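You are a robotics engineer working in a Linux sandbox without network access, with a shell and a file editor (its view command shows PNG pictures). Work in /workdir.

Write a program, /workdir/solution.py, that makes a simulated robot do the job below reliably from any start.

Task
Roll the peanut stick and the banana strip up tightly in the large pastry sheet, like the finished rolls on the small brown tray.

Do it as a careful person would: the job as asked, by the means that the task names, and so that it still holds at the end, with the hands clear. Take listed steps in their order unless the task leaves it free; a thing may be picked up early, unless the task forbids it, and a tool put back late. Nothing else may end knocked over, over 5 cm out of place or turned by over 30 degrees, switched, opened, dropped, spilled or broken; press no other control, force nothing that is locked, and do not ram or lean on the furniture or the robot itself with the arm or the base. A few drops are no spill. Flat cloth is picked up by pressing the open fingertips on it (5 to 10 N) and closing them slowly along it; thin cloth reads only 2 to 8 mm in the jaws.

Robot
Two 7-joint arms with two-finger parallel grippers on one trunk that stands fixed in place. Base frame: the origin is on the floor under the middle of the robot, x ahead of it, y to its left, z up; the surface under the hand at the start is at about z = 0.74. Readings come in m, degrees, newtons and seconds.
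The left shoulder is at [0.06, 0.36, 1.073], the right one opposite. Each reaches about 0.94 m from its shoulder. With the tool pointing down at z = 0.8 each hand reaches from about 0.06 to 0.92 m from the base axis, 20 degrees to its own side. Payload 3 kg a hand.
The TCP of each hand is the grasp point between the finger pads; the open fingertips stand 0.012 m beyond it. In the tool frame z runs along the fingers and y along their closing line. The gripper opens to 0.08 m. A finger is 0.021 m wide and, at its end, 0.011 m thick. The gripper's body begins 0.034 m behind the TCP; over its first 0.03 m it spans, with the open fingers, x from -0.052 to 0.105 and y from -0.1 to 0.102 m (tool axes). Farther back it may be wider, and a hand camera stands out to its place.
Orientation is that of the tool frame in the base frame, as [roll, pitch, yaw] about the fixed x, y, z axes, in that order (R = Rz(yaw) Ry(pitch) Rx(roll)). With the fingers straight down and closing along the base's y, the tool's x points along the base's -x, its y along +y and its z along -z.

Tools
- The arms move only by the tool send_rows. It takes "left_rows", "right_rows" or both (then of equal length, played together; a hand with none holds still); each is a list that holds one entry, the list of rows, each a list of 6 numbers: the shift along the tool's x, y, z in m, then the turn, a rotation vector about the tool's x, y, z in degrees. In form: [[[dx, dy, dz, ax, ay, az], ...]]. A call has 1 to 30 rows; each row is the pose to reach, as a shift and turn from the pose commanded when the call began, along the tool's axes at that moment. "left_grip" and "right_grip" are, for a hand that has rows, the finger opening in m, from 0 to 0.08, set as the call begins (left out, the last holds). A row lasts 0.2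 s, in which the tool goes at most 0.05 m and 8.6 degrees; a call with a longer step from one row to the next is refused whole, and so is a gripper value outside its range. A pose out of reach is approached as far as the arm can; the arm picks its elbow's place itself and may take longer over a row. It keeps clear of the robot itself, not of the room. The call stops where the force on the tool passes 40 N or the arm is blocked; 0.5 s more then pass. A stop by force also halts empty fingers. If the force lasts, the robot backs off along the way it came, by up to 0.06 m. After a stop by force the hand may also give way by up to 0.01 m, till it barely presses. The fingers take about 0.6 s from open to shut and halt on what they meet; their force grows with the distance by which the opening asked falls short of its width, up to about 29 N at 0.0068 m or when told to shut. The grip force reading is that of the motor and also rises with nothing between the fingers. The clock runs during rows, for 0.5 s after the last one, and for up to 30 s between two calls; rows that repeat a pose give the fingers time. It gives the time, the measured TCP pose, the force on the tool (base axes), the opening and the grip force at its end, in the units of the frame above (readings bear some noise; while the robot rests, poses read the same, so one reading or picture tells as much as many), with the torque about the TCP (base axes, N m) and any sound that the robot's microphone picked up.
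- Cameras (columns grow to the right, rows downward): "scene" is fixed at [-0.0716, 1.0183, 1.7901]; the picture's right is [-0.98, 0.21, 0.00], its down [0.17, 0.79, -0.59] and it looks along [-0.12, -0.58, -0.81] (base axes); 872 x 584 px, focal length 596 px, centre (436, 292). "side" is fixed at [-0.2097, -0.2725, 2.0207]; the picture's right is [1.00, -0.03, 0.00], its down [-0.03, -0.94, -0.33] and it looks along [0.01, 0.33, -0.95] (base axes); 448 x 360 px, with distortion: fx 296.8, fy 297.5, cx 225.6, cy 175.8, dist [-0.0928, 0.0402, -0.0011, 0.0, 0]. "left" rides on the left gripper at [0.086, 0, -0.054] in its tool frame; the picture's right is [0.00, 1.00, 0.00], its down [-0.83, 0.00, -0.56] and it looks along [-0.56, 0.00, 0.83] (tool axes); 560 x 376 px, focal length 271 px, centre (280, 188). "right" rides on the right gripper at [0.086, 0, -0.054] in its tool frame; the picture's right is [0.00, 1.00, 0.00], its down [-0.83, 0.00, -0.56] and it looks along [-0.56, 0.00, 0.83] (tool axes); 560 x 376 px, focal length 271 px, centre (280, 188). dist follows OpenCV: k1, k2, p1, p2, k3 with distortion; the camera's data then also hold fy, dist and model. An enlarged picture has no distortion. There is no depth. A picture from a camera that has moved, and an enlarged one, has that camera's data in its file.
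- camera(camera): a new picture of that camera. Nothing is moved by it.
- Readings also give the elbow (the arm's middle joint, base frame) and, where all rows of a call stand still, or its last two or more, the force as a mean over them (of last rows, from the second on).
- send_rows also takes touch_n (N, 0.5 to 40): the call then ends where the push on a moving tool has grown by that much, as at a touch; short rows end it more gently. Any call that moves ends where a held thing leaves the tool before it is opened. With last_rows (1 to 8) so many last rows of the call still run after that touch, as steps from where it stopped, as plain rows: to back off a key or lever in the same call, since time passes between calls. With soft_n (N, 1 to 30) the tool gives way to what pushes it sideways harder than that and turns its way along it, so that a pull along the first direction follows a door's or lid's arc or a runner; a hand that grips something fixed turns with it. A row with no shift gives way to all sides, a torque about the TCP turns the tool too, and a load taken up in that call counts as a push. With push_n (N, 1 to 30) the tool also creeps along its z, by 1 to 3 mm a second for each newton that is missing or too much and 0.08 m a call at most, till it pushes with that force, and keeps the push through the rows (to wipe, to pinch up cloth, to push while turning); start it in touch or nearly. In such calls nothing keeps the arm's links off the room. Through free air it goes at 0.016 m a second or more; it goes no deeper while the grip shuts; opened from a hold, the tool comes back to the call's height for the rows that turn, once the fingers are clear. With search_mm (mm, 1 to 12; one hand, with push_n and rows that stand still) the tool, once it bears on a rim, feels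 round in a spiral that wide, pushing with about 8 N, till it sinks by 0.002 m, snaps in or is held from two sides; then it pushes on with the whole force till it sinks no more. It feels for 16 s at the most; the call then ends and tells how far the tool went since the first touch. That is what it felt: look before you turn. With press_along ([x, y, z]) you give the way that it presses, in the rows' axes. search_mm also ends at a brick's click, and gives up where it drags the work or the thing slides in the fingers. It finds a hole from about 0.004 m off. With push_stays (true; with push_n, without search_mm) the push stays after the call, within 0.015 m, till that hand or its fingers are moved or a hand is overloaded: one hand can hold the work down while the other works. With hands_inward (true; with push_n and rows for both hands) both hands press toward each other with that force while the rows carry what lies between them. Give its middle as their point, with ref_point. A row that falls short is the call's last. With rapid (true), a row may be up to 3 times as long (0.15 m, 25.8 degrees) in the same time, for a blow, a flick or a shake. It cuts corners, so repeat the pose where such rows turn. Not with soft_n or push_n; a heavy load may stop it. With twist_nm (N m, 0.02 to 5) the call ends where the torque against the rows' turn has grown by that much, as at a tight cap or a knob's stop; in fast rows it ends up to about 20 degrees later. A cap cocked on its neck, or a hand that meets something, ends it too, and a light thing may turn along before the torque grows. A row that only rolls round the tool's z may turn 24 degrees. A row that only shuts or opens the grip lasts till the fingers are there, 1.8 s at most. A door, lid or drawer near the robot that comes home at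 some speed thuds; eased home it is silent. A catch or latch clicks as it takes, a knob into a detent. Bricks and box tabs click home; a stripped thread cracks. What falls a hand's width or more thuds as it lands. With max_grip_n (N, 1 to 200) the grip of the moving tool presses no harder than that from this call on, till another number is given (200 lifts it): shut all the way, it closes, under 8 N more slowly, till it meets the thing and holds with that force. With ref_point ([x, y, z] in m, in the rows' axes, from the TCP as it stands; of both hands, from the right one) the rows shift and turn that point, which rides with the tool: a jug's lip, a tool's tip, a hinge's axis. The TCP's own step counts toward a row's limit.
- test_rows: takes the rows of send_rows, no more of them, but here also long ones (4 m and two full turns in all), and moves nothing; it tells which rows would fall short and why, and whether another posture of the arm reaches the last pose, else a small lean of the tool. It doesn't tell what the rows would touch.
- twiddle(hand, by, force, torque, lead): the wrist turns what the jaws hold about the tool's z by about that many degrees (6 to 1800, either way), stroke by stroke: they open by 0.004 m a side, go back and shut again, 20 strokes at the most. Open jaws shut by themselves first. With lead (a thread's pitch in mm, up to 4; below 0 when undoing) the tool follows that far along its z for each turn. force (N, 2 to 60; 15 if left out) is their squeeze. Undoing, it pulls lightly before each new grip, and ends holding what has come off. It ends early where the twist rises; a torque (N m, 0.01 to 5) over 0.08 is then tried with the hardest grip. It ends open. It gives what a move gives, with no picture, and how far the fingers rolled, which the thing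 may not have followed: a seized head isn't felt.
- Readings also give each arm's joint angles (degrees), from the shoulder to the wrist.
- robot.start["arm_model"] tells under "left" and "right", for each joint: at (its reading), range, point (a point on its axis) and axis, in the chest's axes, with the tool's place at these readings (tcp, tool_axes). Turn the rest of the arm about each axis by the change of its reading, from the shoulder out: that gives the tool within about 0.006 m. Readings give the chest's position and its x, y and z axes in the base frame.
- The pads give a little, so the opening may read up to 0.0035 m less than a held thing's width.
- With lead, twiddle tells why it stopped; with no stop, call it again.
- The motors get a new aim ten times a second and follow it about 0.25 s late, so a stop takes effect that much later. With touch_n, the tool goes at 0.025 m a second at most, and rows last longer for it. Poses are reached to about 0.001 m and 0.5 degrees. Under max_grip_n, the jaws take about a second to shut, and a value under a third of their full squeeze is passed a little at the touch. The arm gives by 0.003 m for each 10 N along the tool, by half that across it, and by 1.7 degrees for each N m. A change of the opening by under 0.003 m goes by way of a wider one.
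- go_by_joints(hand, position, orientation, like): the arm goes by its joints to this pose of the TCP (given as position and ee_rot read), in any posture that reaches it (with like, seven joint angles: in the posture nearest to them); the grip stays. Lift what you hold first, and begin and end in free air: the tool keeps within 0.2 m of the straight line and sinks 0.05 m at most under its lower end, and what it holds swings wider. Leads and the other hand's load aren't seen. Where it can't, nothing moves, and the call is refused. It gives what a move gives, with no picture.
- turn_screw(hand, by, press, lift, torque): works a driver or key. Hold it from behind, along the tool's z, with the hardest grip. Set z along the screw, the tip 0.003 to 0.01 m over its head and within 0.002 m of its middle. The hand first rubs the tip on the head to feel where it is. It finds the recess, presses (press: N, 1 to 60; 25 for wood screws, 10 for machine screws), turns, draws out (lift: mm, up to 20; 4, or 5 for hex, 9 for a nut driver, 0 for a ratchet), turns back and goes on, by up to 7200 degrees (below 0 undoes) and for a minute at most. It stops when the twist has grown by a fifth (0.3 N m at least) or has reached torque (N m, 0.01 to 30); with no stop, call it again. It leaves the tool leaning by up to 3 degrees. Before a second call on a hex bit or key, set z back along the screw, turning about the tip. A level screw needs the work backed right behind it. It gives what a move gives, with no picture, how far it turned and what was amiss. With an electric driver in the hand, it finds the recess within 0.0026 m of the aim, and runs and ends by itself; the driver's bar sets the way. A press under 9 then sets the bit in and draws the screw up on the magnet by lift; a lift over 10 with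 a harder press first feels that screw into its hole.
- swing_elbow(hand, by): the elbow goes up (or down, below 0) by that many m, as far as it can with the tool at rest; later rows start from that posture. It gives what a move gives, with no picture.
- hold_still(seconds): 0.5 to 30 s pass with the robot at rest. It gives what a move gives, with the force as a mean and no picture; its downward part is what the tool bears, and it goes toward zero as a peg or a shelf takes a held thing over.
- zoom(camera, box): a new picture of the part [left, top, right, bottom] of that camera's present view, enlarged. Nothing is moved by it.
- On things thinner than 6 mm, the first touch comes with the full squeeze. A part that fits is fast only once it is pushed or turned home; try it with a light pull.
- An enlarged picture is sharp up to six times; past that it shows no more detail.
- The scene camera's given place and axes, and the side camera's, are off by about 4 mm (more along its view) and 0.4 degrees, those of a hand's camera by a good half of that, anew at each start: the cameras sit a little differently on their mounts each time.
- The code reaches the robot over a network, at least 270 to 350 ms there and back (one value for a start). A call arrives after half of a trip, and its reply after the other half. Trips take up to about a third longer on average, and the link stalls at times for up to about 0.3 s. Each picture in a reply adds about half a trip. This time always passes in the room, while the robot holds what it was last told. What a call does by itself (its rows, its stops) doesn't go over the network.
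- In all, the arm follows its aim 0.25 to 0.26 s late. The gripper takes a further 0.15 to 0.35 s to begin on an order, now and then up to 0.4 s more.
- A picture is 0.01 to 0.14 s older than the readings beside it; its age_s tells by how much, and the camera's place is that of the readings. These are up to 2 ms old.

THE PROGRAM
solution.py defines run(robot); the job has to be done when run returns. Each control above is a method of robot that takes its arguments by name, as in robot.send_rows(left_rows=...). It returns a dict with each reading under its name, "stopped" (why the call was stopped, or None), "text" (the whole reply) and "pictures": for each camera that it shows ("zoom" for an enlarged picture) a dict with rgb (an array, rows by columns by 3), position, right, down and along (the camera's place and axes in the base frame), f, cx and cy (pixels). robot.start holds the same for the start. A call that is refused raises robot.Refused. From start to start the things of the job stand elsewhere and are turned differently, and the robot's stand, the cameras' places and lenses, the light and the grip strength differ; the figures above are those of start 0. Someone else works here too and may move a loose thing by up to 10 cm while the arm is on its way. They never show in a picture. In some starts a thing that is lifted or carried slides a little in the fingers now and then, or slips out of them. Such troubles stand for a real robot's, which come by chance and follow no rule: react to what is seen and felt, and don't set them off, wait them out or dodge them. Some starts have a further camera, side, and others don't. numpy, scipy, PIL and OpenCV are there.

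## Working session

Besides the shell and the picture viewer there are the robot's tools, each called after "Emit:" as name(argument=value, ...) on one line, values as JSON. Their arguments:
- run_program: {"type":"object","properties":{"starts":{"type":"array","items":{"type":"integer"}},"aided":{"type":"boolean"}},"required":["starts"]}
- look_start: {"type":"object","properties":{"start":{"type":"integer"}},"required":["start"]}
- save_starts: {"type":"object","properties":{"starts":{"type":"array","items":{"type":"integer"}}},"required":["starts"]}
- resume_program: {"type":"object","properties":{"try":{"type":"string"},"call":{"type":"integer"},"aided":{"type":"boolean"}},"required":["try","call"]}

Start 0 reads:
t: 0.0
left_position: [0.3961, 0.4239, 1.0803]
left_ee_rot: [-180.0, 0.0, 180.0]
left_force: [0.4, 0.0, -0.4]
left_torque: [0.0, 0.02, 0.02]
left_grip_width: 0.0803
left_grip_force: 0.0
left_joint angles: [-10.0, -37.9, -0.7, 152.6, -0.5, 65.3, -10.4]
left_elbow: [-0.0654, 0.3394, 1.3738]
right_position: [0.4795, -0.0739, 1.0089]
right_ee_rot: [-180.0, 0.0, -180.0]
right_force: [1.2, -0.5, -0.2]
right_torque: [0.03, -0.04, 0.01]
right_grip_width: 0.0802
right_grip_force: 0.0
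right_joint angles: [19.3, -2.5, 14.9, 131.3, 0.8, 51.2, 33.7]
right_elbow: [0.1167, -0.3174, 1.391]
chest position: [-0.0, -0.0001, 1.0728]
chest axes: [[1.0, 0.0, 0.0], [0.0, 1.0, 0.0], [0.0, 0.0, 1.0]]
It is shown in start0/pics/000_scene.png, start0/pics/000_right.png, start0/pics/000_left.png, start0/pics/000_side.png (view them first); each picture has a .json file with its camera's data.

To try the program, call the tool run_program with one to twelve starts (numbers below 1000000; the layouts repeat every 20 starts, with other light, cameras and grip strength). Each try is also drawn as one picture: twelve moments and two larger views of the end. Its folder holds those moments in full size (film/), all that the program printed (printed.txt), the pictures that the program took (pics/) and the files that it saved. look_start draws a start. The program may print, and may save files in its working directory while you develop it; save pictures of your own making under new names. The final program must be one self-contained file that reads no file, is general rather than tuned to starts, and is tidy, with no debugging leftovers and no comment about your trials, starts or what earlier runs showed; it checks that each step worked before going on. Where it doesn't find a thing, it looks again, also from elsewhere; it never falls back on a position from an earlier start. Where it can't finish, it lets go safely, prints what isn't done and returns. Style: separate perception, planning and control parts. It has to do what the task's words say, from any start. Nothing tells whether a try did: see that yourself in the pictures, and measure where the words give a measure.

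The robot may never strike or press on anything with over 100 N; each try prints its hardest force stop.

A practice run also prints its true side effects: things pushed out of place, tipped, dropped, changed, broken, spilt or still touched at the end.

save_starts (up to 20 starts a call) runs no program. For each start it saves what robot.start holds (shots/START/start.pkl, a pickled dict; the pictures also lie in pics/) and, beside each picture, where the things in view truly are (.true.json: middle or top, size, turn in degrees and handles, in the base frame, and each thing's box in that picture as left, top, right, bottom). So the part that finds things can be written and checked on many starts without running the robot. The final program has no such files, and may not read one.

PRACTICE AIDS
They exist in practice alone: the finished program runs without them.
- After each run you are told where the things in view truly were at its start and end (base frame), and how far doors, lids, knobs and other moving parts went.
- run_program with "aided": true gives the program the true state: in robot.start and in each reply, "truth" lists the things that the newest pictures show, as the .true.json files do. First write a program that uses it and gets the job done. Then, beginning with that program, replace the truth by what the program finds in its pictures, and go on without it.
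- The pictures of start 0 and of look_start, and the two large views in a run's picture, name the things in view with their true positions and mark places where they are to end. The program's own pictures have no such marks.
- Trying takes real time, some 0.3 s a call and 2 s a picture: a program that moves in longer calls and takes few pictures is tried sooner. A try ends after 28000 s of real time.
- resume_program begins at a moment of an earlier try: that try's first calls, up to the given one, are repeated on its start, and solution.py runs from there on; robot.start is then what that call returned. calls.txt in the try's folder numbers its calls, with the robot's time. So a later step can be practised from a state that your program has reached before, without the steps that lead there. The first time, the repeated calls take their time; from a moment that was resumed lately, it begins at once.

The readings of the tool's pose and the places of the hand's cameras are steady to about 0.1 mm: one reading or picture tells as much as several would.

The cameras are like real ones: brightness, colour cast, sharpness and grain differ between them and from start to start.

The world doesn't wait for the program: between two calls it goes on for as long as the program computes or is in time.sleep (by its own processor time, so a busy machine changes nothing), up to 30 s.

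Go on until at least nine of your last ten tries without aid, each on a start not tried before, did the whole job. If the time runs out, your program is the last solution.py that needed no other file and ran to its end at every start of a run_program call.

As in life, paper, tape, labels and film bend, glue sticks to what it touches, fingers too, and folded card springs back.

```bash
cd /workdir; ls -laR . | head -50; for f in start0/pics/*.json; do echo $f; cat $f; echo; done; nproc; free -g; python3 -V
```

```text
.:
total 16
drwxr-xr-x  4 agent agent 4096 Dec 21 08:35 .
drwxr-xr-x 22 root  root  4096 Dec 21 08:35 ..
drwxr-xr-x  2 agent agent 4096 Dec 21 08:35 pics
drwxr-xr-x  3 agent agent 4096 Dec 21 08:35 start0

./pics:
total 8
drwxr-xr-x 2 agent agent 4096 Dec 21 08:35 .
drwxr-xr-x 4 agent agent 4096 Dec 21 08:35 ..

./start0:
total 12
drwxr-xr-x 3 agent agent 4096 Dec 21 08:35 .
drwxr-xr-x 4 agent agent 4096 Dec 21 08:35 ..
drwxr-xr-x 2 agent agent 4096 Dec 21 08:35 pics

./start0/pics:
total 1496
drwxr-xr-x 2 agent agent   4096 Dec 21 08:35 .
drwxr-xr-x 3 agent agent   4096 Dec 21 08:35 ..
-rw-r--r-- 1 agent agent    195 Jan  1  1970 000_left.json
-rw-r--r-- 1 agent agent 270177 Jan  1  1970 000_left.png
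-rw-r--r-- 1 agent agent    195 Jan  1  1970 000_right.json
-rw-r--r-- 1 agent agent 234082 Jan  1  1970 000_right.png
-rw-r--r-- 1 agent agent    198 Jan  1  1970 000_scene.json
-rw-r--r-- 1 agent agent 753851 Jan  1  1970 000_scene.png
-rw-r--r-- 1 agent agent    276 Jan  1  1970 000_side.json
-rw-r--r-- 1 agent agent 239276 Jan  1  1970 000_side.png
start0/pics/000_left.json
{"position": [0.3114, 0.4233, 1.1353], "right": [-0.0008, 1.0, 0.0009], "down": [0.8265, 0.0001, 0.5629], "along": [0.5629, 0.0013, -0.8265], "f": 271.3, "cx": 280.0, "cy": 188.0, "age_s": 0.132}
start0/pics/000_right.json
{"position": [0.3941, -0.0737, 1.0635], "right": [-0.0007, 1.0, 0.0013], "down": [0.8265, -0.0001, 0.5629], "along": [0.5629, 0.0015, -0.8265], "f": 271.3, "cx": 280.0, "cy": 188.0, "age_s": 0.1}
start0/pics/000_scene.json
{"position": [-0.0716, 1.0183, 1.7901], "right": [-0.9781, 0.2082, 0.0], "down": [0.1677, 0.788, -0.5924], "along": [-0.1233, -0.5795, -0.8056], "f": 596.1, "cx": 436.0, "cy": 292.0, "age_s": 0.112}
start0/pics/000_side.json
{"position": [-0.2097, -0.2725, 2.0207], "right": [0.9995, -0.0316, 0.0], "down": [-0.0299, -0.9448, -0.3263], "along": [0.0103, 0.3262, -0.9453], "f": 296.8, "cx": 225.6, "cy": 175.8, "fy": 297.5, "dist": [-0.0928, 0.0402, -0.0011, 0.0, 0], "model": "radial", "age_s": 0.127}
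2
               total        used        free      shared  buff/cache   available
Mem:               3           0           3           0           0           3
Swap:              0           0           0
Python 3.13.15
```

View /workdir/start0/pics/000_scene.png

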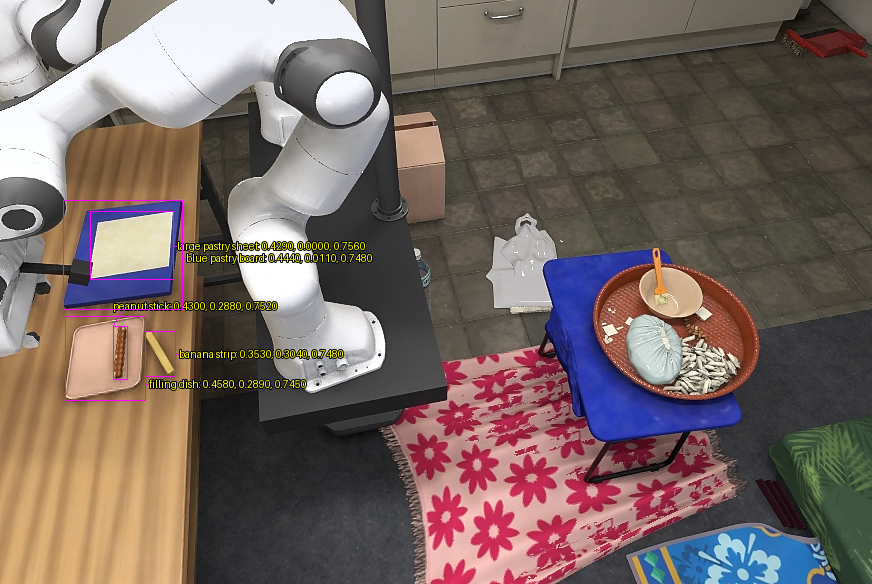

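View /workdir/start0/pics/000_right.png

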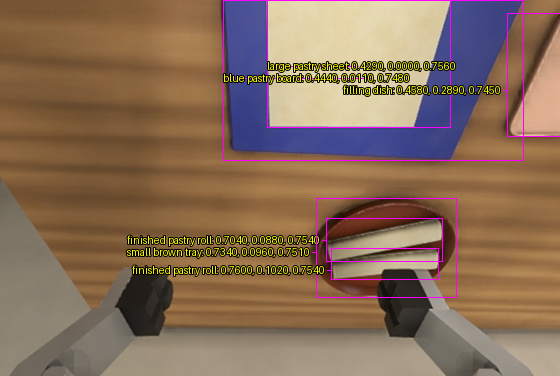

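View /workdir/start0/pics/000_left.png

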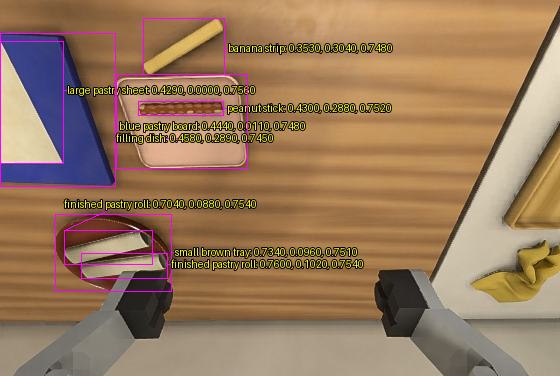

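View /workdir/start0/pics/000_side.png

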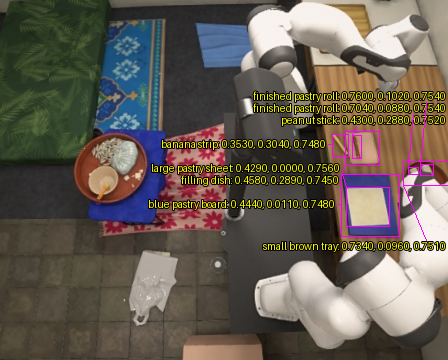

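Emit:
save_starts(starts=[0,1,2,3,4,5,6,7,8,9,10,11,12,13,14,15,16,17,18,19])

```text
shots/0: start.pkl, pics/000_scene.true.json, pics/000_right.true.json, pics/000_left.true.json, pics/000_side.true.json
shots/1: start.pkl, pics/000_scene.true.json, pics/000_right.true.json, pics/000_left.true.json, pics/000_side.true.json
shots/2: start.pkl, pics/000_scene.true.json, pics/000_right.true.json, pics/000_left.true.json, pics/000_side.true.json
shots/3: start.pkl, pics/000_scene.true.json, pics/000_right.true.json, pics/000_left.true.json, pics/000_side.true.json
shots/4: start.pkl, pics/000_scene.true.json, pics/000_right.true.json, pics/000_left.true.json, pics/000_side.true.json
shots/5: start.pkl, pics/000_scene.true.json, pics/000_right.true.json, pics/000_left.true.json, pics/000_side.true.json
shots/6: start.pkl, pics/000_scene.true.json, pics/000_right.true.json, pics/000_left.true.json, pics/000_side.true.json
shots/7: start.pkl, pics/000_scene.true.json, pics/000_right.true.json, pics/000_left.true.json, pics/000_side.true.json
shots/8: start.pkl, pics/000_scene.true.json, pics/000_right.true.json, pics/000_left.true.json, pics/000_side.true.json
shots/9: start.pkl, pics/000_scene.true.json, pics/000_right.true.json, pics/000_left.true.json, pics/000_side.true.json
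shots/10: start.pkl, pics/000_scene.true.json, pics/000_right.true.json, pics/000_left.true.json, pics/000_side.true.json
shots/11: start.pkl, pics/000_scene.true.json, pics/000_right.true.json, pics/000_left.true.json, pics/000_side.true.json
shots/12: start.pkl, pics/000_scene.true.json, pics/000_right.true.json, pics/000_left.true.json, pics/000_side.true.json
shots/13: start.pkl, pics/000_scene.true.json, pics/000_right.true.json, pics/000_left.true.json, pics/000_side.true.json
shots/14: start.pkl, pics/000_scene.true.json, pics/000_right.true.json, pics/000_left.true.json, pics/000_side.true.json
shots/15: start.pkl, pics/000_scene.true.json, pics/000_right.true.json, pics/000_left.true.json, pics/000_side.true.json
shots/16: start.pkl, pics/000_scene.true.json, pics/000_right.true.json, pics/000_left.true.json, pics/000_side.true.json
shots/17: start.pkl, pics/000_scene.true.json, pics/000_right.true.json, pics/000_left.true.json, pics/000_side.true.json
shots/18: start.pkl, pics/000_scene.true.json, pics/000_right.true.json, pics/000_left.true.json, pics/000_side.true.json
shots/19: start.pkl, pics/000_scene.true.json, pics/000_right.true.json, pics/000_left.true.json, pics/000_side.true.json
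```

```bash
cd /workdir; for c in scene right left side; do cat shots/0/pics/000_$c.true.json; echo; done; python3 -c "
import pickle
d=pickle.load(open('shots/0/start.pkl','rb'))
for k,v in d.items():
    if k=='pictures':
        for c,p in v.items(): print(c,{kk:(vv.shape if kk=='rgb' else vv) for kk,vv in p.items()})
    else: print(k,repr(v))
"; pip list 2>/dev/null
```

```text
{"time_s": 0.0, "things": [{"name": "large pastry sheet", "centre": [0.429, 0.0, 0.756], "corners": [[0.514, -0.085, 0.756], [0.514, 0.085, 0.756], [0.344, 0.085, 0.756], [0.344, -0.085, 0.756]], "top_z": 0.756, "box": [90, 211, 173, 279]}, {"name": "peanut stick", "centre": [0.43, 0.288, 0.752], "size": [0.12, 0.016, 0.016], "yaw": -89.0, "tilt": 0, "foot_top_z": [0.744, 0.76], "box": [113, 326, 127, 379]}, {"name": "banana strip", "centre": [0.353, 0.304, 0.748], "size": [0.12, 0.016, 0.016], "yaw": -64.0, "tilt": 0, "foot_top_z": [0.74, 0.756], "box": [145, 331, 175, 376]}, {"name": "blue pastry board", "centre": [0.444, 0.011, 0.748], "size": [0.28, 0.22, 0.016], "yaw": -93.0, "tilt": 0, "foot_top_z": [0.74, 0.756], "box": [63, 200, 182, 309]}, {"name": "filling dish", "centre": [0.458, 0.289, 0.745], "size": [0.17, 0.14, 0.01], "yaw": -89.0, "tilt": 0, "foot_top_z": [0.74, 0.75], "box": [65, 316, 145, 400]}, {"name": "finished pastry roll", "centre": [0.704, 0.088, 0.754], "size": [0.17, 0.036, 0.02], "yaw": -73.0, "tilt": 2, "foot_top_z": [0.743, 0.765]}, {"name": "small brown tray", "centre": [0.734, 0.096, 0.751], "size": [0.22, 0.22, 0.023], "yaw": -76.0, "tilt": 0, "foot_top_z": [0.74, 0.763]}, {"name": "finished pastry roll", "centre": [0.76, 0.102, 0.754], "size": [0.17, 0.036, 0.02], "yaw": -80.0, "tilt": 2, "foot_top_z": [0.743, 0.765]}]}
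{"time_s": 0.0, "things": [{"name": "large pastry sheet", "centre": [0.429, 0.0, 0.756], "corners": [[0.514, -0.085, 0.756], [0.514, 0.085, 0.756], [0.344, 0.085, 0.756], [0.344, -0.085, 0.756]], "top_z": 0.756, "box": [267, 0, 450, 127]}, {"name": "peanut stick", "centre": [0.43, 0.288, 0.752], "size": [0.12, 0.016, 0.016], "yaw": -89.0, "tilt": 0, "foot_top_z": [0.744, 0.76]}, {"name": "banana strip", "centre": [0.353, 0.304, 0.748], "size": [0.12, 0.016, 0.016], "yaw": -64.0, "tilt": 0, "foot_top_z": [0.74, 0.756]}, {"name": "blue pastry board", "centre": [0.444, 0.011, 0.748], "size": [0.28, 0.22, 0.016], "yaw": -93.0, "tilt": 0, "foot_top_z": [0.74, 0.756], "box": [223, 0, 523, 160]}, {"name": "filling dish", "centre": [0.458, 0.289, 0.745], "size": [0.17, 0.14, 0.01], "yaw": -89.0, "tilt": 0, "foot_top_z": [0.74, 0.75], "box": [507, 13, 560, 136]}, {"name": "finished pastry roll", "centre": [0.704, 0.088, 0.754], "size": [0.17, 0.036, 0.02], "yaw": -73.0, "tilt": 2, "foot_top_z": [0.743, 0.765], "box": [326, 218, 442, 261]}, {"name": "small brown tray", "centre": [0.734, 0.096, 0.751], "size": [0.22, 0.22, 0.023], "yaw": -76.0, "tilt": 0, "foot_top_z": [0.74, 0.763], "box": [316, 198, 456, 297]}, {"name": "finished pastry roll", "centre": [0.76, 0.102, 0.754], "size": [0.17, 0.036, 0.02], "yaw": -80.0, "tilt": 2, "foot_top_z": [0.743, 0.765], "box": [331, 248, 438, 279]}]}
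{"time_s": 0.0, "things": [{"name": "large pastry sheet", "centre": [0.429, 0.0, 0.756], "corners": [[0.514, -0.085, 0.756], [0.514, 0.085, 0.756], [0.344, 0.085, 0.756], [0.344, -0.085, 0.756]], "top_z": 0.756, "box": [0, 41, 63, 163]}, {"name": "peanut stick", "centre": [0.43, 0.288, 0.752], "size": [0.12, 0.016, 0.016], "yaw": -89.0, "tilt": 0, "foot_top_z": [0.744, 0.76], "box": [138, 101, 223, 115]}, {"name": "banana strip", "centre": [0.353, 0.304, 0.748], "size": [0.12, 0.016, 0.016], "yaw": -64.0, "tilt": 0, "foot_top_z": [0.74, 0.756], "box": [143, 18, 224, 74]}, {"name": "blue pastry board", "centre": [0.444, 0.011, 0.748], "size": [0.28, 0.22, 0.016], "yaw": -93.0, "tilt": 0, "foot_top_z": [0.74, 0.756], "box": [0, 33, 115, 186]}, {"name": "filling dish", "centre": [0.458, 0.289, 0.745], "size": [0.17, 0.14, 0.01], "yaw": -89.0, "tilt": 0, "foot_top_z": [0.74, 0.75], "box": [116, 74, 247, 168]}, {"name": "finished pastry roll", "centre": [0.704, 0.088, 0.754], "size": [0.17, 0.036, 0.02], "yaw": -73.0, "tilt": 2, "foot_top_z": [0.743, 0.765], "box": [64, 230, 152, 264]}, {"name": "small brown tray", "centre": [0.734, 0.096, 0.751], "size": [0.22, 0.22, 0.023], "yaw": -76.0, "tilt": 0, "foot_top_z": [0.74, 0.763], "box": [55, 214, 171, 291]}, {"name": "finished pastry roll", "centre": [0.76, 0.102, 0.754], "size": [0.17, 0.036, 0.02], "yaw": -80.0, "tilt": 2, "foot_top_z": [0.743, 0.765], "box": [81, 253, 167, 278]}]}
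{"time_s": 0.0, "things": [{"name": "large pastry sheet", "centre": [0.429, 0.0, 0.756], "corners": [[0.514, -0.085, 0.756], [0.514, 0.085, 0.756], [0.344, 0.085, 0.756], [0.344, -0.085, 0.756]], "top_z": 0.756, "box": [346, 187, 389, 226]}, {"name": "peanut stick", "centre": [0.43, 0.288, 0.752], "size": [0.12, 0.016, 0.016], "yaw": -89.0, "tilt": 0, "foot_top_z": [0.744, 0.76], "box": [352, 135, 361, 158]}, {"name": "banana strip", "centre": [0.353, 0.304, 0.748], "size": [0.12, 0.016, 0.016], "yaw": -64.0, "tilt": 0, "foot_top_z": [0.74, 0.756], "box": [332, 134, 348, 156]}, {"name": "blue pastry board", "centre": [0.444, 0.011, 0.748], "size": [0.28, 0.22, 0.016], "yaw": -93.0, "tilt": 0, "foot_top_z": [0.74, 0.756], "box": [341, 174, 399, 236]}, {"name": "filling dish", "centre": [0.458, 0.289, 0.745], "size": [0.17, 0.14, 0.01], "yaw": -89.0, "tilt": 0, "foot_top_z": [0.74, 0.75], "box": [345, 131, 379, 165]}, {"name": "finished pastry roll", "centre": [0.704, 0.088, 0.754], "size": [0.17, 0.036, 0.02], "yaw": -73.0, "tilt": 2, "foot_top_z": [0.743, 0.765], "box": [408, 167, 418, 174]}, {"name": "small brown tray", "centre": [0.734, 0.096, 0.751], "size": [0.22, 0.22, 0.023], "yaw": -76.0, "tilt": 0, "foot_top_z": [0.74, 0.763], "box": [403, 161, 449, 185]}, {"name": "finished pastry roll", "centre": [0.76, 0.102, 0.754], "size": [0.17, 0.036, 0.02], "yaw": -80.0, "tilt": 2, "foot_top_z": [0.743, 0.765], "box": [420, 164, 433, 175]}]}
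stopped None
text 't: 0.0\nleft_position: [0.3961, 0.4239, 1.0803]\nleft_ee_rot: [-180.0, 0.0, 180.0]\nleft_force: [0.4, 0.0, -0.4]\nleft_torque: [0.0, 0.02, 0.02]\nleft_grip_width: 0.0803\nleft_grip_force: 0.0\nleft_joint angles: [-10.0, -37.9, -0.7, 152.6, -0.5, 65.3, -10.4]\nleft_elbow: [-0.0654, 0.3394, 1.3738]\nright_position: [0.4795, -0.0739, 1.0089]\nright_ee_rot: [-180.0, 0.0, -180.0]\nright_force: [1.2, -0.5, -0.2]\nright_torque: [0.03, -0.04, 0.01]\nright_grip_width: 0.0802\nright_grip_force: 0.0\nright_joint angles: [19.3, -2.5, 14.9, 131.3, 0.8, 51.2, 33.7]\nright_elbow: [0.1167, -0.3174, 1.391]\nchest position: [-0.0, -0.0001, 1.0728]\nchest axes: [[1.0, 0.0, 0.0], [0.0, 1.0, 0.0], [0.0, 0.0, 1.0]]'
t 0.0
left_position [0.3961, 0.4239, 1.0803]
left_ee_rot [-180.0, 0.0, 180.0]
left_force [0.4, 0.0, -0.4]
left_torque [0.0, 0.02, 0.02]
left_grip_width 0.0803
left_grip_force 0.0
left_joint angles [-10.0, -37.9, -0.7, 152.6, -0.5, 65.3, -10.4]
left_elbow [-0.0654, 0.3394, 1.3738]
right_position [0.4795, -0.0739, 1.0089]
right_ee_rot [-180.0, 0.0, -180.0]
right_force [1.2, -0.5, -0.2]
right_torque [0.03, -0.04, 0.01]
right_grip_width 0.0802
right_grip_force 0.0
right_joint angles [19.3, -2.5, 14.9, 131.3, 0.8, 51.2, 33.7]
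right_elbow [0.1167, -0.3174, 1.391]
chest position [-0.0, -0.0001, 1.0728]
chest axes [[1.0, 0.0, 0.0], [0.0, 1.0, 0.0], [0.0, 0.0, 1.0]]
scene {'position': array([-0.0716,  1.0183,  1.7901]), 'right': array([-0.9781,  0.2082,  0.    ]), 'down': array([ 0.1677,  0.788 , -0.5924]), 'along': array([-0.1233, -0.5795, -0.8056]), 'f': 596.1, 'cx': 436.0, 'cy': 292.0, 'age_s': 0.112, 'rgb': (584, 872, 3)}
right {'position': array([ 0.3941, -0.0737,  1.0635]), 'right': array([-7.0e-04,  1.0e+00,  1.3e-03]), 'down': array([ 8.265e-01, -1.000e-04,  5.629e-01]), 'along': array([ 0.5629,  0.0015, -0.8265]), 'f': 271.3, 'cx': 280.0, 'cy': 188.0, 'age_s': 0.1, 'rgb': (376, 560, 3)}
left {'position': array([0.3114, 0.4233, 1.1353]), 'right': array([-8.e-04,  1.e+00,  9.e-04]), 'down': array([8.265e-01, 1.000e-04, 5.629e-01]), 'along': array([ 0.5629,  0.0013, -0.8265]), 'f': 271.3, 'cx': 280.0, 'cy': 188.0, 'age_s': 0.132, 'rgb': (376, 560, 3)}
side {'position': array([-0.2097, -0.2725,  2.0207]), 'right': array([ 0.9995, -0.0316,  0.    ]), 'down': array([-0.0299, -0.9448, -0.3263]), 'along': array([ 0.0103,  0.3262, -0.9453]), 'f': 296.8, 'cx': 225.6, 'cy': 175.8, 'fy': 297.5, 'dist': array([-0.0928,  0.0402, -0.0011,  0.    ,  0.    ]), 'model': 'radial', 'age_s': 0.127, 'rgb': (360, 448, 3)}
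arm_model {'left': {'at': [-10.02, -37.92, -0.68, 152.65, -0.46, 65.27, -10.36], 'range': [[-164.0, 164.0], [-99.0, 99.0], [-164.0, 164.0], [6.0, 174.0], [-164.0, 164.0], [-33.0, 179.0], [-209.0, 119.0]], 'point': [[0.06, 0.36, 0.0], [0.06, 0.36, 0.0], [-0.1312, 0.3262, 0.2493], [-0.0673, 0.3385, 0.3], [0.3096, 0.4081, 0.2143], [0.3096, 0.4081, 0.2143], [0.3962, 0.424, 0.1073]], 'axis': [[0.0, 0.0, -1.0], [-0.174, 0.9847, 0.0], [0.6051, 0.1069, -0.7889], [-0.1832, 0.983, -0.0073], [-0.8935, -0.1634, 0.4184], [-0.18, 0.9837, 0.0], [0.0001, 0.0001, 1.0]], 'slides': [False, False, False, False, False, False, False], 'tcp': [0.3962, 0.4239, 0.0073], 'tool_axes': [[-1.0, 0.0, 0.0001], [0.0, 1.0, -0.0001], [-0.0001, -0.0001, -1.0]]}, 'right': {'at': [19.3, -2.55, 14.92, 131.26, 0.84, 51.21, 33.68], 'range': [[-164.0, 164.0], [-99.0, 99.0], [-164.0, 164.0], [6.0, 174.0], [-164.0, 164.0], [-33.0, 179.0], [-209.0, 119.0]], 'point': [[0.06, -0.36, 0.0], [0.06, -0.36, 0.0], [0.0467, -0.3646, 0.3157], [0.1149, -0.3183, 0.3192], [0.4063, -0.1226, 0.143], [0.4063, -0.1226, 0.143], [0.4795, -0.0738, 0.036]], 'axis': [[0.0, 0.0, 1.0], [-0.3304, 0.9438, 0.0], [-0.042, -0.0147, 0.999], [-0.5621, 0.827, -0.0114], [0.6486, 0.4322, -0.6265], [-0.5545, 0.8322, 0.0], [0.0, 0.0, -1.0]], 'slides': [False, False, False, False, False, False, False], 'tcp': [0.4795, -0.0738, -0.064], 'tool_axes': [[-1.0, 0.0, 0.0], [0.0, 1.0, 0.0], [0.0, 0.0, -1.0]]}}
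```

```bash
cd /workdir; python3 -c "
import json,pickle,numpy as np
for s in range(20):
    d=pickle.load(open(f'shots/{s}/start.pkl','rb'))
    t=json.load(open(f'shots/{s}/pics/000_scene.true.json'))
    print('==',s,d['left_position'],d['left_ee_rot'],d['right_position'],d['right_ee_rot'],d['chest position'],list(d['pictures']))
    for th in t['things']:
        if 'corners' in th:
            c=np.array(th['corners']); e=c[1]-c[0]
            print('  ',th['name'],th['centre'],round(np.linalg.norm(e),3),round(np.linalg.norm(c[2]-c[1]),3),round(np.degrees(np.arctan2(e[1],e[0])),1))
        else: print('  ',th['name'],th['centre'],th['size'],th['yaw'],th['foot_top_z'])
"; python3 -c "import scipy,cv2,PIL,numpy;print(scipy.__version__,cv2.__version__,numpy.__version__)"; python3 -c "import mujoco" ; python3 -c "import matplotlib"; which gcc g++
```

```text
== 0 [0.3961, 0.4239, 1.0803] [-180.0, 0.0, 180.0] [0.4795, -0.0739, 1.0089] [-180.0, 0.0, -180.0] [-0.0, -0.0001, 1.0728] ['scene', 'right', 'left', 'side']
   large pastry sheet [0.429, 0.0, 0.756] 0.17 0.17 90.0
   peanut stick [0.43, 0.288, 0.752] [0.12, 0.016, 0.016] -89.0 [0.744, 0.76]
   banana strip [0.353, 0.304, 0.748] [0.12, 0.016, 0.016] -64.0 [0.74, 0.756]
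   blue pastry board [0.444, 0.011, 0.748] [0.28, 0.22, 0.016] -93.0 [0.74, 0.756]
   filling dish [0.458, 0.289, 0.745] [0.17, 0.14, 0.01] -89.0 [0.74, 0.75]
   finished pastry roll [0.704, 0.088, 0.754] [0.17, 0.036, 0.02] -73.0 [0.743, 0.765]
   small brown tray [0.734, 0.096, 0.751] [0.22, 0.22, 0.023] -76.0 [0.74, 0.763]
   finished pastry roll [0.76, 0.102, 0.754] [0.17, 0.036, 0.02] -80.0 [0.743, 0.765]
== 1 [0.5338, 0.1784, 1.0077] [180.0, 0.0, 180.0] [0.5159, -0.2818, 1.0521] [-180.0, 0.0, -180.0] [-0.0001, -0.0, 1.0728] ['scene', 'right', 'left', 'side']
   large pastry sheet [0.429, -0.15, 0.756] 0.17 0.167 90.0
   peanut stick [0.457, 0.11, 0.752] [0.12, 0.016, 0.016] -90.0 [0.744, 0.76]
   banana strip [0.57, 0.19, 0.748] [0.12, 0.016, 0.016] -95.0 [0.74, 0.756]
   filling dish [0.485, 0.11, 0.745] [0.17, 0.14, 0.01] -90.0 [0.74, 0.75]
   blue pastry board [0.47, -0.147, 0.748] [0.28, 0.22, 0.016] -96.0 [0.74, 0.756]
   finished pastry roll [0.716, -0.062, 0.754] [0.17, 0.036, 0.02] -91.0 [0.743, 0.765]
   small brown tray [0.746, -0.064, 0.751] [0.22, 0.22, 0.023] -94.0 [0.74, 0.763]
   finished pastry roll [0.774, -0.066, 0.754] [0.17, 0.036, 0.02] -98.0 [0.743, 0.765]
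== 2 [0.4684, 0.2407, 0.9978] [-180.0, 0.0, 180.0] [0.5096, -0.2173, 1.0531] [180.0, 0.0, -180.0] [-0.0, -0.0001, 1.073] ['scene', 'right', 'left', 'side']
   large pastry sheet [0.429, -0.1, 0.756] 0.17 0.17 90.0
   peanut stick [0.345, 0.157, 0.748] [0.12, 0.016, 0.016] -78.0 [0.74, 0.756]
   banana strip [0.49, 0.205, 0.752] [0.12, 0.016, 0.016] 173.0 [0.744, 0.76]
   filling dish [0.485, 0.16, 0.745] [0.17, 0.14, 0.01] -90.0 [0.74, 0.75]
   blue pastry board [0.467, -0.097, 0.748] [0.28, 0.22, 0.016] -83.0 [0.74, 0.756]
   finished pastry roll [0.716, -0.013, 0.754] [0.17, 0.036, 0.02] -100.0 [0.743, 0.765]
   small brown tray [0.746, -0.02, 0.751] [0.22, 0.22, 0.023] -103.0 [0.74, 0.763]
   finished pastry roll [0.773, -0.026, 0.754] [0.17, 0.036, 0.02] -107.0 [0.743, 0.765]
== 3 [0.4765, 0.2864, 0.9981] [180.0, 0.0, -180.0] [0.4795, -0.0733, 1.0468] [-180.0, 0.0, -180.0] [-0.0001, 0.0, 1.0733] ['scene', 'right', 'left', 'side']
   large pastry sheet [0.479, -0.05, 0.756] 0.17 0.17 90.0
   peanut stick [0.496, 0.233, 0.752] [0.12, 0.016, 0.016] -83.0 [0.744, 0.76]
   banana strip [0.423, 0.189, 0.748] [0.12, 0.016, 0.016] 125.0 [0.74, 0.756]
   filling dish [0.523, 0.236, 0.745] [0.17, 0.14, 0.01] -83.0 [0.74, 0.75]
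   blue pastry board [0.475, -0.047, 0.748] [0.28, 0.22, 0.016] -89.0 [0.74, 0.756]
   finished pastry roll [0.755, 0.013, 0.754] [0.17, 0.036, 0.02] -77.0 [0.743, 0.765]
   small brown tray [0.785, 0.018, 0.751] [0.22, 0.22, 0.023] -80.0 [0.74, 0.763]
== 4 [0.486, 0.3503, 1.0484] [-180.0, 0.0, -180.0] [0.4077, -0.0483, 1.08] [-180.0, 0.0, 180.0] [0.0, -0.0001, 1.0728] ['scene', 'right', 'left', 'side']
   large pastry sheet [0.429, 0.0, 0.756] 0.17 0.17 90.0
   peanut stick [0.372, 0.329, 0.748] [0.12, 0.016, 0.016] 77.0 [0.74, 0.756]
   banana strip [0.479, 0.203, 0.752] [0.12, 0.016, 0.016] -179.0 [0.744, 0.76]
   filling dish [0.485, 0.26, 0.745] [0.17, 0.14, 0.01] -90.0 [0.74, 0.75]
   blue pastry board [0.441, 0.01, 0.748] [0.28, 0.22, 0.016] -86.0 [0.74, 0.756]
   finished pastry roll [0.71, -0.017, 0.754] [0.17, 0.036, 0.02] -61.0 [0.743, 0.765]
== 5 [0.4514, 0.3361, 1.0121] [-180.0, 0.0, -180.0] [0.6609, -0.12, 0.9889] [-180.0, 0.0, -180.0] [-0.0, -0.0001, 1.0732] ['scene', 'right', 'left', 'side']
   large pastry sheet [0.429, 0.0, 0.756] 0.17 0.17 90.0
   peanut stick [0.452, 0.282, 0.752] [0.12, 0.016, 0.016] -82.0 [0.744, 0.76]
   banana strip [0.507, 0.29, 0.752] [0.12, 0.016, 0.016] -82.0 [0.744, 0.76]
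   finished pastry roll [0.716, -0.002, 0.754] [0.17, 0.036, 0.02] -68.0 [0.743, 0.765]
   filling dish [0.48, 0.286, 0.745] [0.17, 0.14, 0.01] -82.0 [0.74, 0.75]
   small brown tray [0.745, 0.008, 0.751] [0.22, 0.22, 0.023] -71.0 [0.74, 0.763]
   finished pastry roll [0.771, 0.017, 0.754] [0.17, 0.036, 0.02] -75.0 [0.743, 0.765]
   blue pastry board [0.461, 0.012, 0.748] [0.28, 0.22, 0.016] -86.0 [0.74, 0.756]
== 6 [0.5365, 0.1564, 1.0447] [-180.0, 0.0, -180.0] [0.5979, -0.3431, 1.0739] [-180.0, 0.0, -180.0] [0.0001, 0.0001, 1.073] ['scene', 'right', 'left', 'side']
   large pastry sheet [0.479, -0.15, 0.756] 0.17 0.169 90.0
   peanut stick [0.402, 0.085, 0.748] [0.12, 0.016, 0.016] -73.0 [0.74, 0.756]
   banana strip [0.563, 0.11, 0.752] [0.12, 0.016, 0.016] -90.0 [0.744, 0.76]
   filling dish [0.535, 0.11, 0.745] [0.17, 0.14, 0.01] -90.0 [0.74, 0.75]
   finished pastry roll [0.751, 0.022, 0.754] [0.17, 0.036, 0.02] -81.0 [0.743, 0.765]
   blue pastry board [0.512, -0.154, 0.748] [0.28, 0.22, 0.016] -98.0 [0.74, 0.756]
   small brown tray [0.781, 0.025, 0.751] [0.22, 0.22, 0.023] -84.0 [0.74, 0.763]
   finished pastry roll [0.808, 0.028, 0.754] [0.17, 0.036, 0.02] -88.0 [0.743, 0.765]
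== 7 [0.5896, 0.3508, 1.0335] [-180.0, 0.0, -180.0] [0.5541, -0.1424, 1.0347] [180.0, 0.0, 180.0] [-0.0001, 0.0001, 1.073] ['scene', 'right', 'left', 'side']
   large pastry sheet [0.479, -0.05, 0.756] 0.17 0.17 90.0
   peanut stick [0.622, 0.189, 0.748] [0.12, 0.016, 0.016] -94.0 [0.74, 0.756]
   banana strip [0.483, 0.232, 0.752] [0.12, 0.016, 0.016] 100.0 [0.744, 0.76]
   blue pastry board [0.509, -0.038, 0.748] [0.28, 0.22, 0.016] -87.0 [0.74, 0.756]
   filling dish [0.51, 0.225, 0.745] [0.17, 0.14, 0.01] -79.0 [0.74, 0.75]
   finished pastry roll [0.747, 0.014, 0.754] [0.17, 0.036, 0.02] -80.0 [0.743, 0.765]
   small brown tray [0.777, 0.018, 0.751] [0.22, 0.22, 0.023] -83.0 [0.74, 0.763]
   finished pastry roll [0.804, 0.022, 0.754] [0.17, 0.036, 0.02] -87.0 [0.743, 0.765]
== 8 [0.5248, 0.3773, 1.0093] [180.0, 0.0, -180.0] [0.6353, -0.2267, 1.0669] [180.0, 0.0, 180.0] [-0.0, 0.0002, 1.073] ['scene', 'right', 'left', 'side']
   large pastry sheet [0.479, -0.05, 0.756] 0.17 0.17 90.0
   peanut stick [0.513, 0.202, 0.752] [0.12, 0.016, 0.016] -89.0 [0.744, 0.76]
   banana strip [0.421, 0.197, 0.748] [0.12, 0.016, 0.016] -103.0 [0.74, 0.756]
   filling dish [0.536, 0.212, 0.745] [0.17, 0.14, 0.01] -89.0 [0.74, 0.75]
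   blue pastry board [0.49, -0.032, 0.748] [0.28, 0.22, 0.016] -90.0 [0.74, 0.756]
   finished pastry roll [0.757, 0.069, 0.754] [0.17, 0.036, 0.02] -54.0 [0.743, 0.765]
== 9 [0.359, 0.4288, 1.0964] [-180.0, 0.0, 180.0] [0.6101, 0.0485, 1.0836] [-180.0, 0.0, 180.0] [0.0001, 0.0001, 1.0729] ['scene', 'right', 'left', 'side']
   large pastry sheet [0.329, 0.0, 0.756] 0.17 0.17 90.0
   peanut stick [0.259, 0.286, 0.748] [0.12, 0.016, 0.016] 156.0 [0.74, 0.756]
   banana strip [0.385, 0.3, 0.752] [0.12, 0.016, 0.016] 147.0 [0.744, 0.76]
   finished pastry roll [0.61, 0.082, 0.754] [0.17, 0.036, 0.02] -80.0 [0.743, 0.765]
   finished pastry roll [0.668, 0.09, 0.754] [0.17, 0.036, 0.02] -87.0 [0.743, 0.765]
   small brown tray [0.641, 0.086, 0.751] [0.22, 0.22, 0.023] -83.0 [0.74, 0.763]
   filling dish [0.387, 0.291, 0.745] [0.17, 0.14, 0.01] -84.0 [0.74, 0.75]
   blue pastry board [0.362, -0.003, 0.748] [0.28, 0.22, 0.016] -91.0 [0.74, 0.756]
== 10 [0.6168, 0.3275, 1.0352] [-180.0, 0.0, 180.0] [0.6662, -0.0888, 1.002] [-180.0, 0.0, -180.0] [-0.0001, -0.0001, 1.073] ['scene', 'right', 'left', 'side']
   large pastry sheet [0.479, -0.05, 0.755] 0.17 0.169 90.0
   peanut stick [0.4, 0.232, 0.748] [0.12, 0.016, 0.016] -69.0 [0.74, 0.756]
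   banana strip [0.694, 0.234, 0.748] [0.12, 0.016, 0.016] 42.0 [0.74, 0.756]
   finished pastry roll [0.766, -0.048, 0.754] [0.17, 0.036, 0.02] -89.0 [0.743, 0.765]
   small brown tray [0.797, -0.049, 0.751] [0.22, 0.22, 0.023] -92.0 [0.74, 0.763]
   blue pastry board [0.526, -0.041, 0.748] [0.28, 0.22, 0.016] -86.0 [0.74, 0.756]
   finished pastry roll [0.824, -0.051, 0.754] [0.17, 0.036, 0.02] -96.0 [0.743, 0.765]
   filling dish [0.535, 0.21, 0.745] [0.17, 0.14, 0.01] -90.0 [0.74, 0.75]
== 11 [0.4734, 0.4863, 1.0546] [-180.0, 0.0, 180.0] [0.4821, -0.0555, 1.0334] [180.0, 0.0, -180.0] [-0.0001, -0.0002, 1.073] ['scene', 'right', 'left', 'side']
   large pastry sheet [0.329, 0.0, 0.756] 0.17 0.17 90.0
   peanut stick [0.268, 0.223, 0.748] [0.12, 0.016, 0.016] -97.0 [0.74, 0.756]
   banana strip [0.525, 0.34, 0.748] [0.12, 0.016, 0.016] -92.0 [0.74, 0.756]
   finished pastry roll [0.6, 0.015, 0.754] [0.17, 0.036, 0.02] -99.0 [0.743, 0.765]
   blue pastry board [0.363, 0.007, 0.748] [0.28, 0.22, 0.016] -90.0 [0.74, 0.756]
   small brown tray [0.63, 0.009, 0.751] [0.22, 0.22, 0.023] -102.0 [0.74, 0.763]
   finished pastry roll [0.657, 0.003, 0.754] [0.17, 0.036, 0.02] -106.0 [0.743, 0.765]
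   filling dish [0.385, 0.26, 0.745] [0.17, 0.14, 0.01] -90.0 [0.74, 0.75]
== 12 [0.4815, 0.4849, 0.9874] [-180.0, 0.0, -180.0] [0.5517, 0.0243, 1.0308] [180.0, 0.0, -180.0] [0.0003, -0.0, 1.073] ['scene', 'right', 'left', 'side']
   large pastry sheet [0.329, 0.0, 0.756] 0.17 0.17 90.0
   peanut stick [0.328, 0.275, 0.752] [0.12, 0.016, 0.016] -88.0 [0.744, 0.76]
   banana strip [0.413, 0.26, 0.752] [0.12, 0.016, 0.016] -90.0 [0.744, 0.76]
   finished pastry roll [0.598, 0.059, 0.754] [0.17, 0.036, 0.02] -86.0 [0.743, 0.765]
   finished pastry roll [0.656, 0.06, 0.754] [0.17, 0.036, 0.02] -93.0 [0.743, 0.765]
   small brown tray [0.628, 0.06, 0.751] [0.22, 0.22, 0.023] -89.0 [0.74, 0.763]
   filling dish [0.385, 0.26, 0.745] [0.17, 0.14, 0.01] -90.0 [0.74, 0.75]
   blue pastry board [0.345, 0.007, 0.748] [0.28, 0.22, 0.016] -92.0 [0.74, 0.756]
== 13 [0.4068, 0.4085, 1.0913] [-180.0, 0.0, 180.0] [0.6058, 0.0355, 1.0351] [-180.0, 0.0, 180.0] [-0.0001, -0.0002, 1.0728] ['scene', 'right', 'left', 'side']
   large pastry sheet [0.379, 0.05, 0.756] 0.17 0.17 90.0
   peanut stick [0.552, 0.379, 0.748] [0.12, 0.016, 0.016] 101.0 [0.74, 0.756]
   banana strip [0.465, 0.29, 0.752] [0.12, 0.016, 0.016] -105.0 [0.744, 0.76]
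   finished pastry roll [0.658, 0.096, 0.754] [0.17, 0.036, 0.02] -115.0 [0.743, 0.765]
   finished pastry roll [0.709, 0.068, 0.754] [0.17, 0.036, 0.02] -122.0 [0.743, 0.765]
   small brown tray [0.685, 0.081, 0.751] [0.22, 0.22, 0.023] -118.0 [0.74, 0.763]
   blue pastry board [0.39, 0.053, 0.748] [0.28, 0.22, 0.016] -84.0 [0.74, 0.756]
   filling dish [0.435, 0.31, 0.745] [0.17, 0.14, 0.01] -90.0 [0.74, 0.75]
== 14 [0.4539, 0.3701, 1.0642] [180.0, 0.0, -180.0] [0.5589, -0.1259, 1.0202] [-180.0, 0.0, 180.0] [-0.0, 0.0001, 1.0729] ['scene', 'right', 'left', 'side']
   large pastry sheet [0.479, -0.05, 0.756] 0.17 0.17 90.0
   peanut stick [0.505, 0.243, 0.752] [0.12, 0.016, 0.016] -73.0 [0.744, 0.76]
   banana strip [0.558, 0.259, 0.752] [0.12, 0.016, 0.016] -73.0 [0.744, 0.76]
   blue pastry board [0.5, -0.045, 0.748] [0.28, 0.22, 0.016] -93.0 [0.74, 0.756]
   filling dish [0.532, 0.251, 0.745] [0.17, 0.14, 0.01] -73.0 [0.74, 0.75]
   finished pastry roll [0.769, 0.032, 0.754] [0.17, 0.036, 0.02] -80.0 [0.743, 0.765]
   small brown tray [0.8, 0.036, 0.751] [0.22, 0.22, 0.023] -83.0 [0.74, 0.763]
   finished pastry roll [0.827, 0.04, 0.754] [0.17, 0.036, 0.02] -87.0 [0.743, 0.765]
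== 15 [0.4488, 0.3006, 1.0335] [180.0, 0.0, 180.0] [0.6351, -0.1883, 1.0737] [180.0, 0.0, -180.0] [0.0, 0.0001, 1.0729] ['scene', 'right', 'left', 'side']
   large pastry sheet [0.479, -0.05, 0.756] 0.17 0.17 90.0
   peanut stick [0.417, 0.29, 0.748] [0.12, 0.016, 0.016] 62.0 [0.74, 0.756]
   banana strip [0.563, 0.21, 0.752] [0.12, 0.016, 0.016] -90.0 [0.744, 0.76]
   filling dish [0.535, 0.21, 0.745] [0.17, 0.14, 0.01] -90.0 [0.74, 0.75]
   blue pastry board [0.483, -0.054, 0.748] [0.28, 0.22, 0.016] -88.0 [0.74, 0.756]
   finished pastry roll [0.767, 0.005, 0.754] [0.17, 0.036, 0.02] -75.0 [0.743, 0.765]
   small brown tray [0.797, 0.011, 0.751] [0.22, 0.22, 0.023] -78.0 [0.74, 0.763]
   finished pastry roll [0.824, 0.017, 0.754] [0.17, 0.036, 0.02] -82.0 [0.743, 0.765]
== 16 [0.5063, 0.244, 1.0599] [180.0, 0.0, 180.0] [0.6516, -0.1793, 1.0884] [180.0, 0.0, 180.0] [-0.0001, 0.0002, 1.073] ['scene', 'right', 'left', 'side']
   large pastry sheet [0.479, -0.1, 0.756] 0.17 0.17 90.0
   peanut stick [0.558, 0.154, 0.752] [0.12, 0.016, 0.016] 61.0 [0.744, 0.76]
   banana strip [0.671, 0.187, 0.748] [0.12, 0.016, 0.016] 102.0 [0.74, 0.756]
   filling dish [0.535, 0.16, 0.745] [0.17, 0.14, 0.01] -90.0 [0.74, 0.75]
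   blue pastry board [0.496, -0.098, 0.748] [0.28, 0.22, 0.016] -98.0 [0.74, 0.756]
   finished pastry roll [0.756, -0.02, 0.754] [0.17, 0.036, 0.02] -95.0 [0.743, 0.765]
   small brown tray [0.786, -0.024, 0.751] [0.22, 0.22, 0.023] -98.0 [0.74, 0.763]
   finished pastry roll [0.813, -0.028, 0.754] [0.17, 0.036, 0.02] -102.0 [0.743, 0.765]
== 17 [0.5374, 0.208, 1.0392] [180.0, 0.0, 180.0] [0.5137, -0.1486, 1.0704] [180.0, 0.0, -180.0] [-0.0001, -0.0001, 1.073] ['scene', 'right', 'left', 'side']
   large pastry sheet [0.429, -0.1, 0.756] 0.17 0.17 90.0
   peanut stick [0.45, 0.173, 0.752] [0.12, 0.016, 0.016] -104.0 [0.744, 0.76]
   banana strip [0.528, 0.141, 0.752] [0.12, 0.016, 0.016] -104.0 [0.744, 0.76]
   filling dish [0.477, 0.167, 0.745] [0.17, 0.14, 0.01] -104.0 [0.74, 0.75]
   blue pastry board [0.447, -0.106, 0.748] [0.28, 0.22, 0.016] -89.0 [0.74, 0.756]
   finished pastry roll [0.705, 0.003, 0.754] [0.17, 0.036, 0.02] -85.0 [0.743, 0.765]
   small brown tray [0.735, 0.004, 0.751] [0.22, 0.22, 0.023] -88.0 [0.74, 0.763]
   finished pastry roll [0.763, 0.005, 0.754] [0.17, 0.036, 0.02] -92.0 [0.743, 0.765]
== 18 [0.5684, 0.3447, 0.9914] [-180.0, 0.0, 180.0] [0.482, -0.2254, 1.0871] [-180.0, 0.0, -180.0] [0.0001, -0.0, 1.0728] ['scene', 'right', 'left', 'side']
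   large pastry sheet [0.479, -0.1, 0.756] 0.17 0.17 90.0
   peanut stick [0.517, 0.149, 0.752] [0.12, 0.016, 0.016] 88.0 [0.744, 0.76]
   banana strip [0.563, 0.16, 0.752] [0.12, 0.016, 0.016] -90.0 [0.744, 0.76]
   filling dish [0.535, 0.16, 0.745] [0.17, 0.14, 0.01] -90.0 [0.74, 0.75]
   blue pastry board [0.511, -0.104, 0.748] [0.28, 0.22, 0.016] -80.0 [0.74, 0.756]
== 19 [0.5905, 0.3208, 1.0354] [-180.0, 0.0, -180.0] [0.5968, -0.1091, 1.0131] [180.0, 0.0, 180.0] [0.0, 0.0001, 1.073] ['scene', 'right', 'left', 'side']
   large pastry sheet [0.479, -0.05, 0.756] 0.17 0.17 90.0
   peanut stick [0.407, 0.268, 0.748] [0.12, 0.016, 0.016] -74.0 [0.74, 0.756]
   banana strip [0.563, 0.21, 0.752] [0.12, 0.016, 0.016] -90.0 [0.744, 0.76]
   blue pastry board [0.473, -0.039, 0.748] [0.28, 0.22, 0.016] -90.0 [0.74, 0.756]
   finished pastry roll [0.761, -0.04, 0.754] [0.17, 0.036, 0.02] -59.0 [0.743, 0.765]
   filling dish [0.535, 0.21, 0.745] [0.17, 0.14, 0.01] -90.0 [0.74, 0.75]
   small brown tray [0.788, -0.026, 0.751] [0.22, 0.22, 0.023] -62.0 [0.74, 0.763]
   finished pastry roll [0.812, -0.013, 0.754] [0.17, 0.036, 0.02] -66.0 [0.743, 0.765]
1.16.1 4.12.0 2.3.5Traceback (most recent call last):
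  File "<string>", line 1, in <module>
    import matplotlib
ModuleNotFoundError: No module named 'matplotlib'
which: no gcc in (/usr/local/sbin:/usr/local/bin:/usr/sbin:/usr/bin:/sbin:/bin)
which: no g++ in (/usr/local/sbin:/usr/local/bin:/usr/sbin:/usr/bin:/sbin:/bin)
```

```bash
cd /workdir; mkdir -p dev; python3 -c "
import pickle,numpy as np,cv2
for cam in ['scene','left','right','side']:
    ims=[]
    for s in range(20):
        d=pickle.load(open(f'shots/{s}/start.pkl','rb'))
        im=cv2.resize(d['pictures'][cam]['rgb'],(436,292),interpolation=cv2.INTER_AREA).copy()
        cv2.putText(im,str(s),(5,20),0,0.7,(255,255,0),2)
        ims.append(im)
    M=np.vstack([np.hstack(ims[i*4:i*4+4]) for i in range(5)])
    cv2.imwrite(f'dev/m_{cam}.png',M[...,::-1])
"
```

```text
(no output)
```

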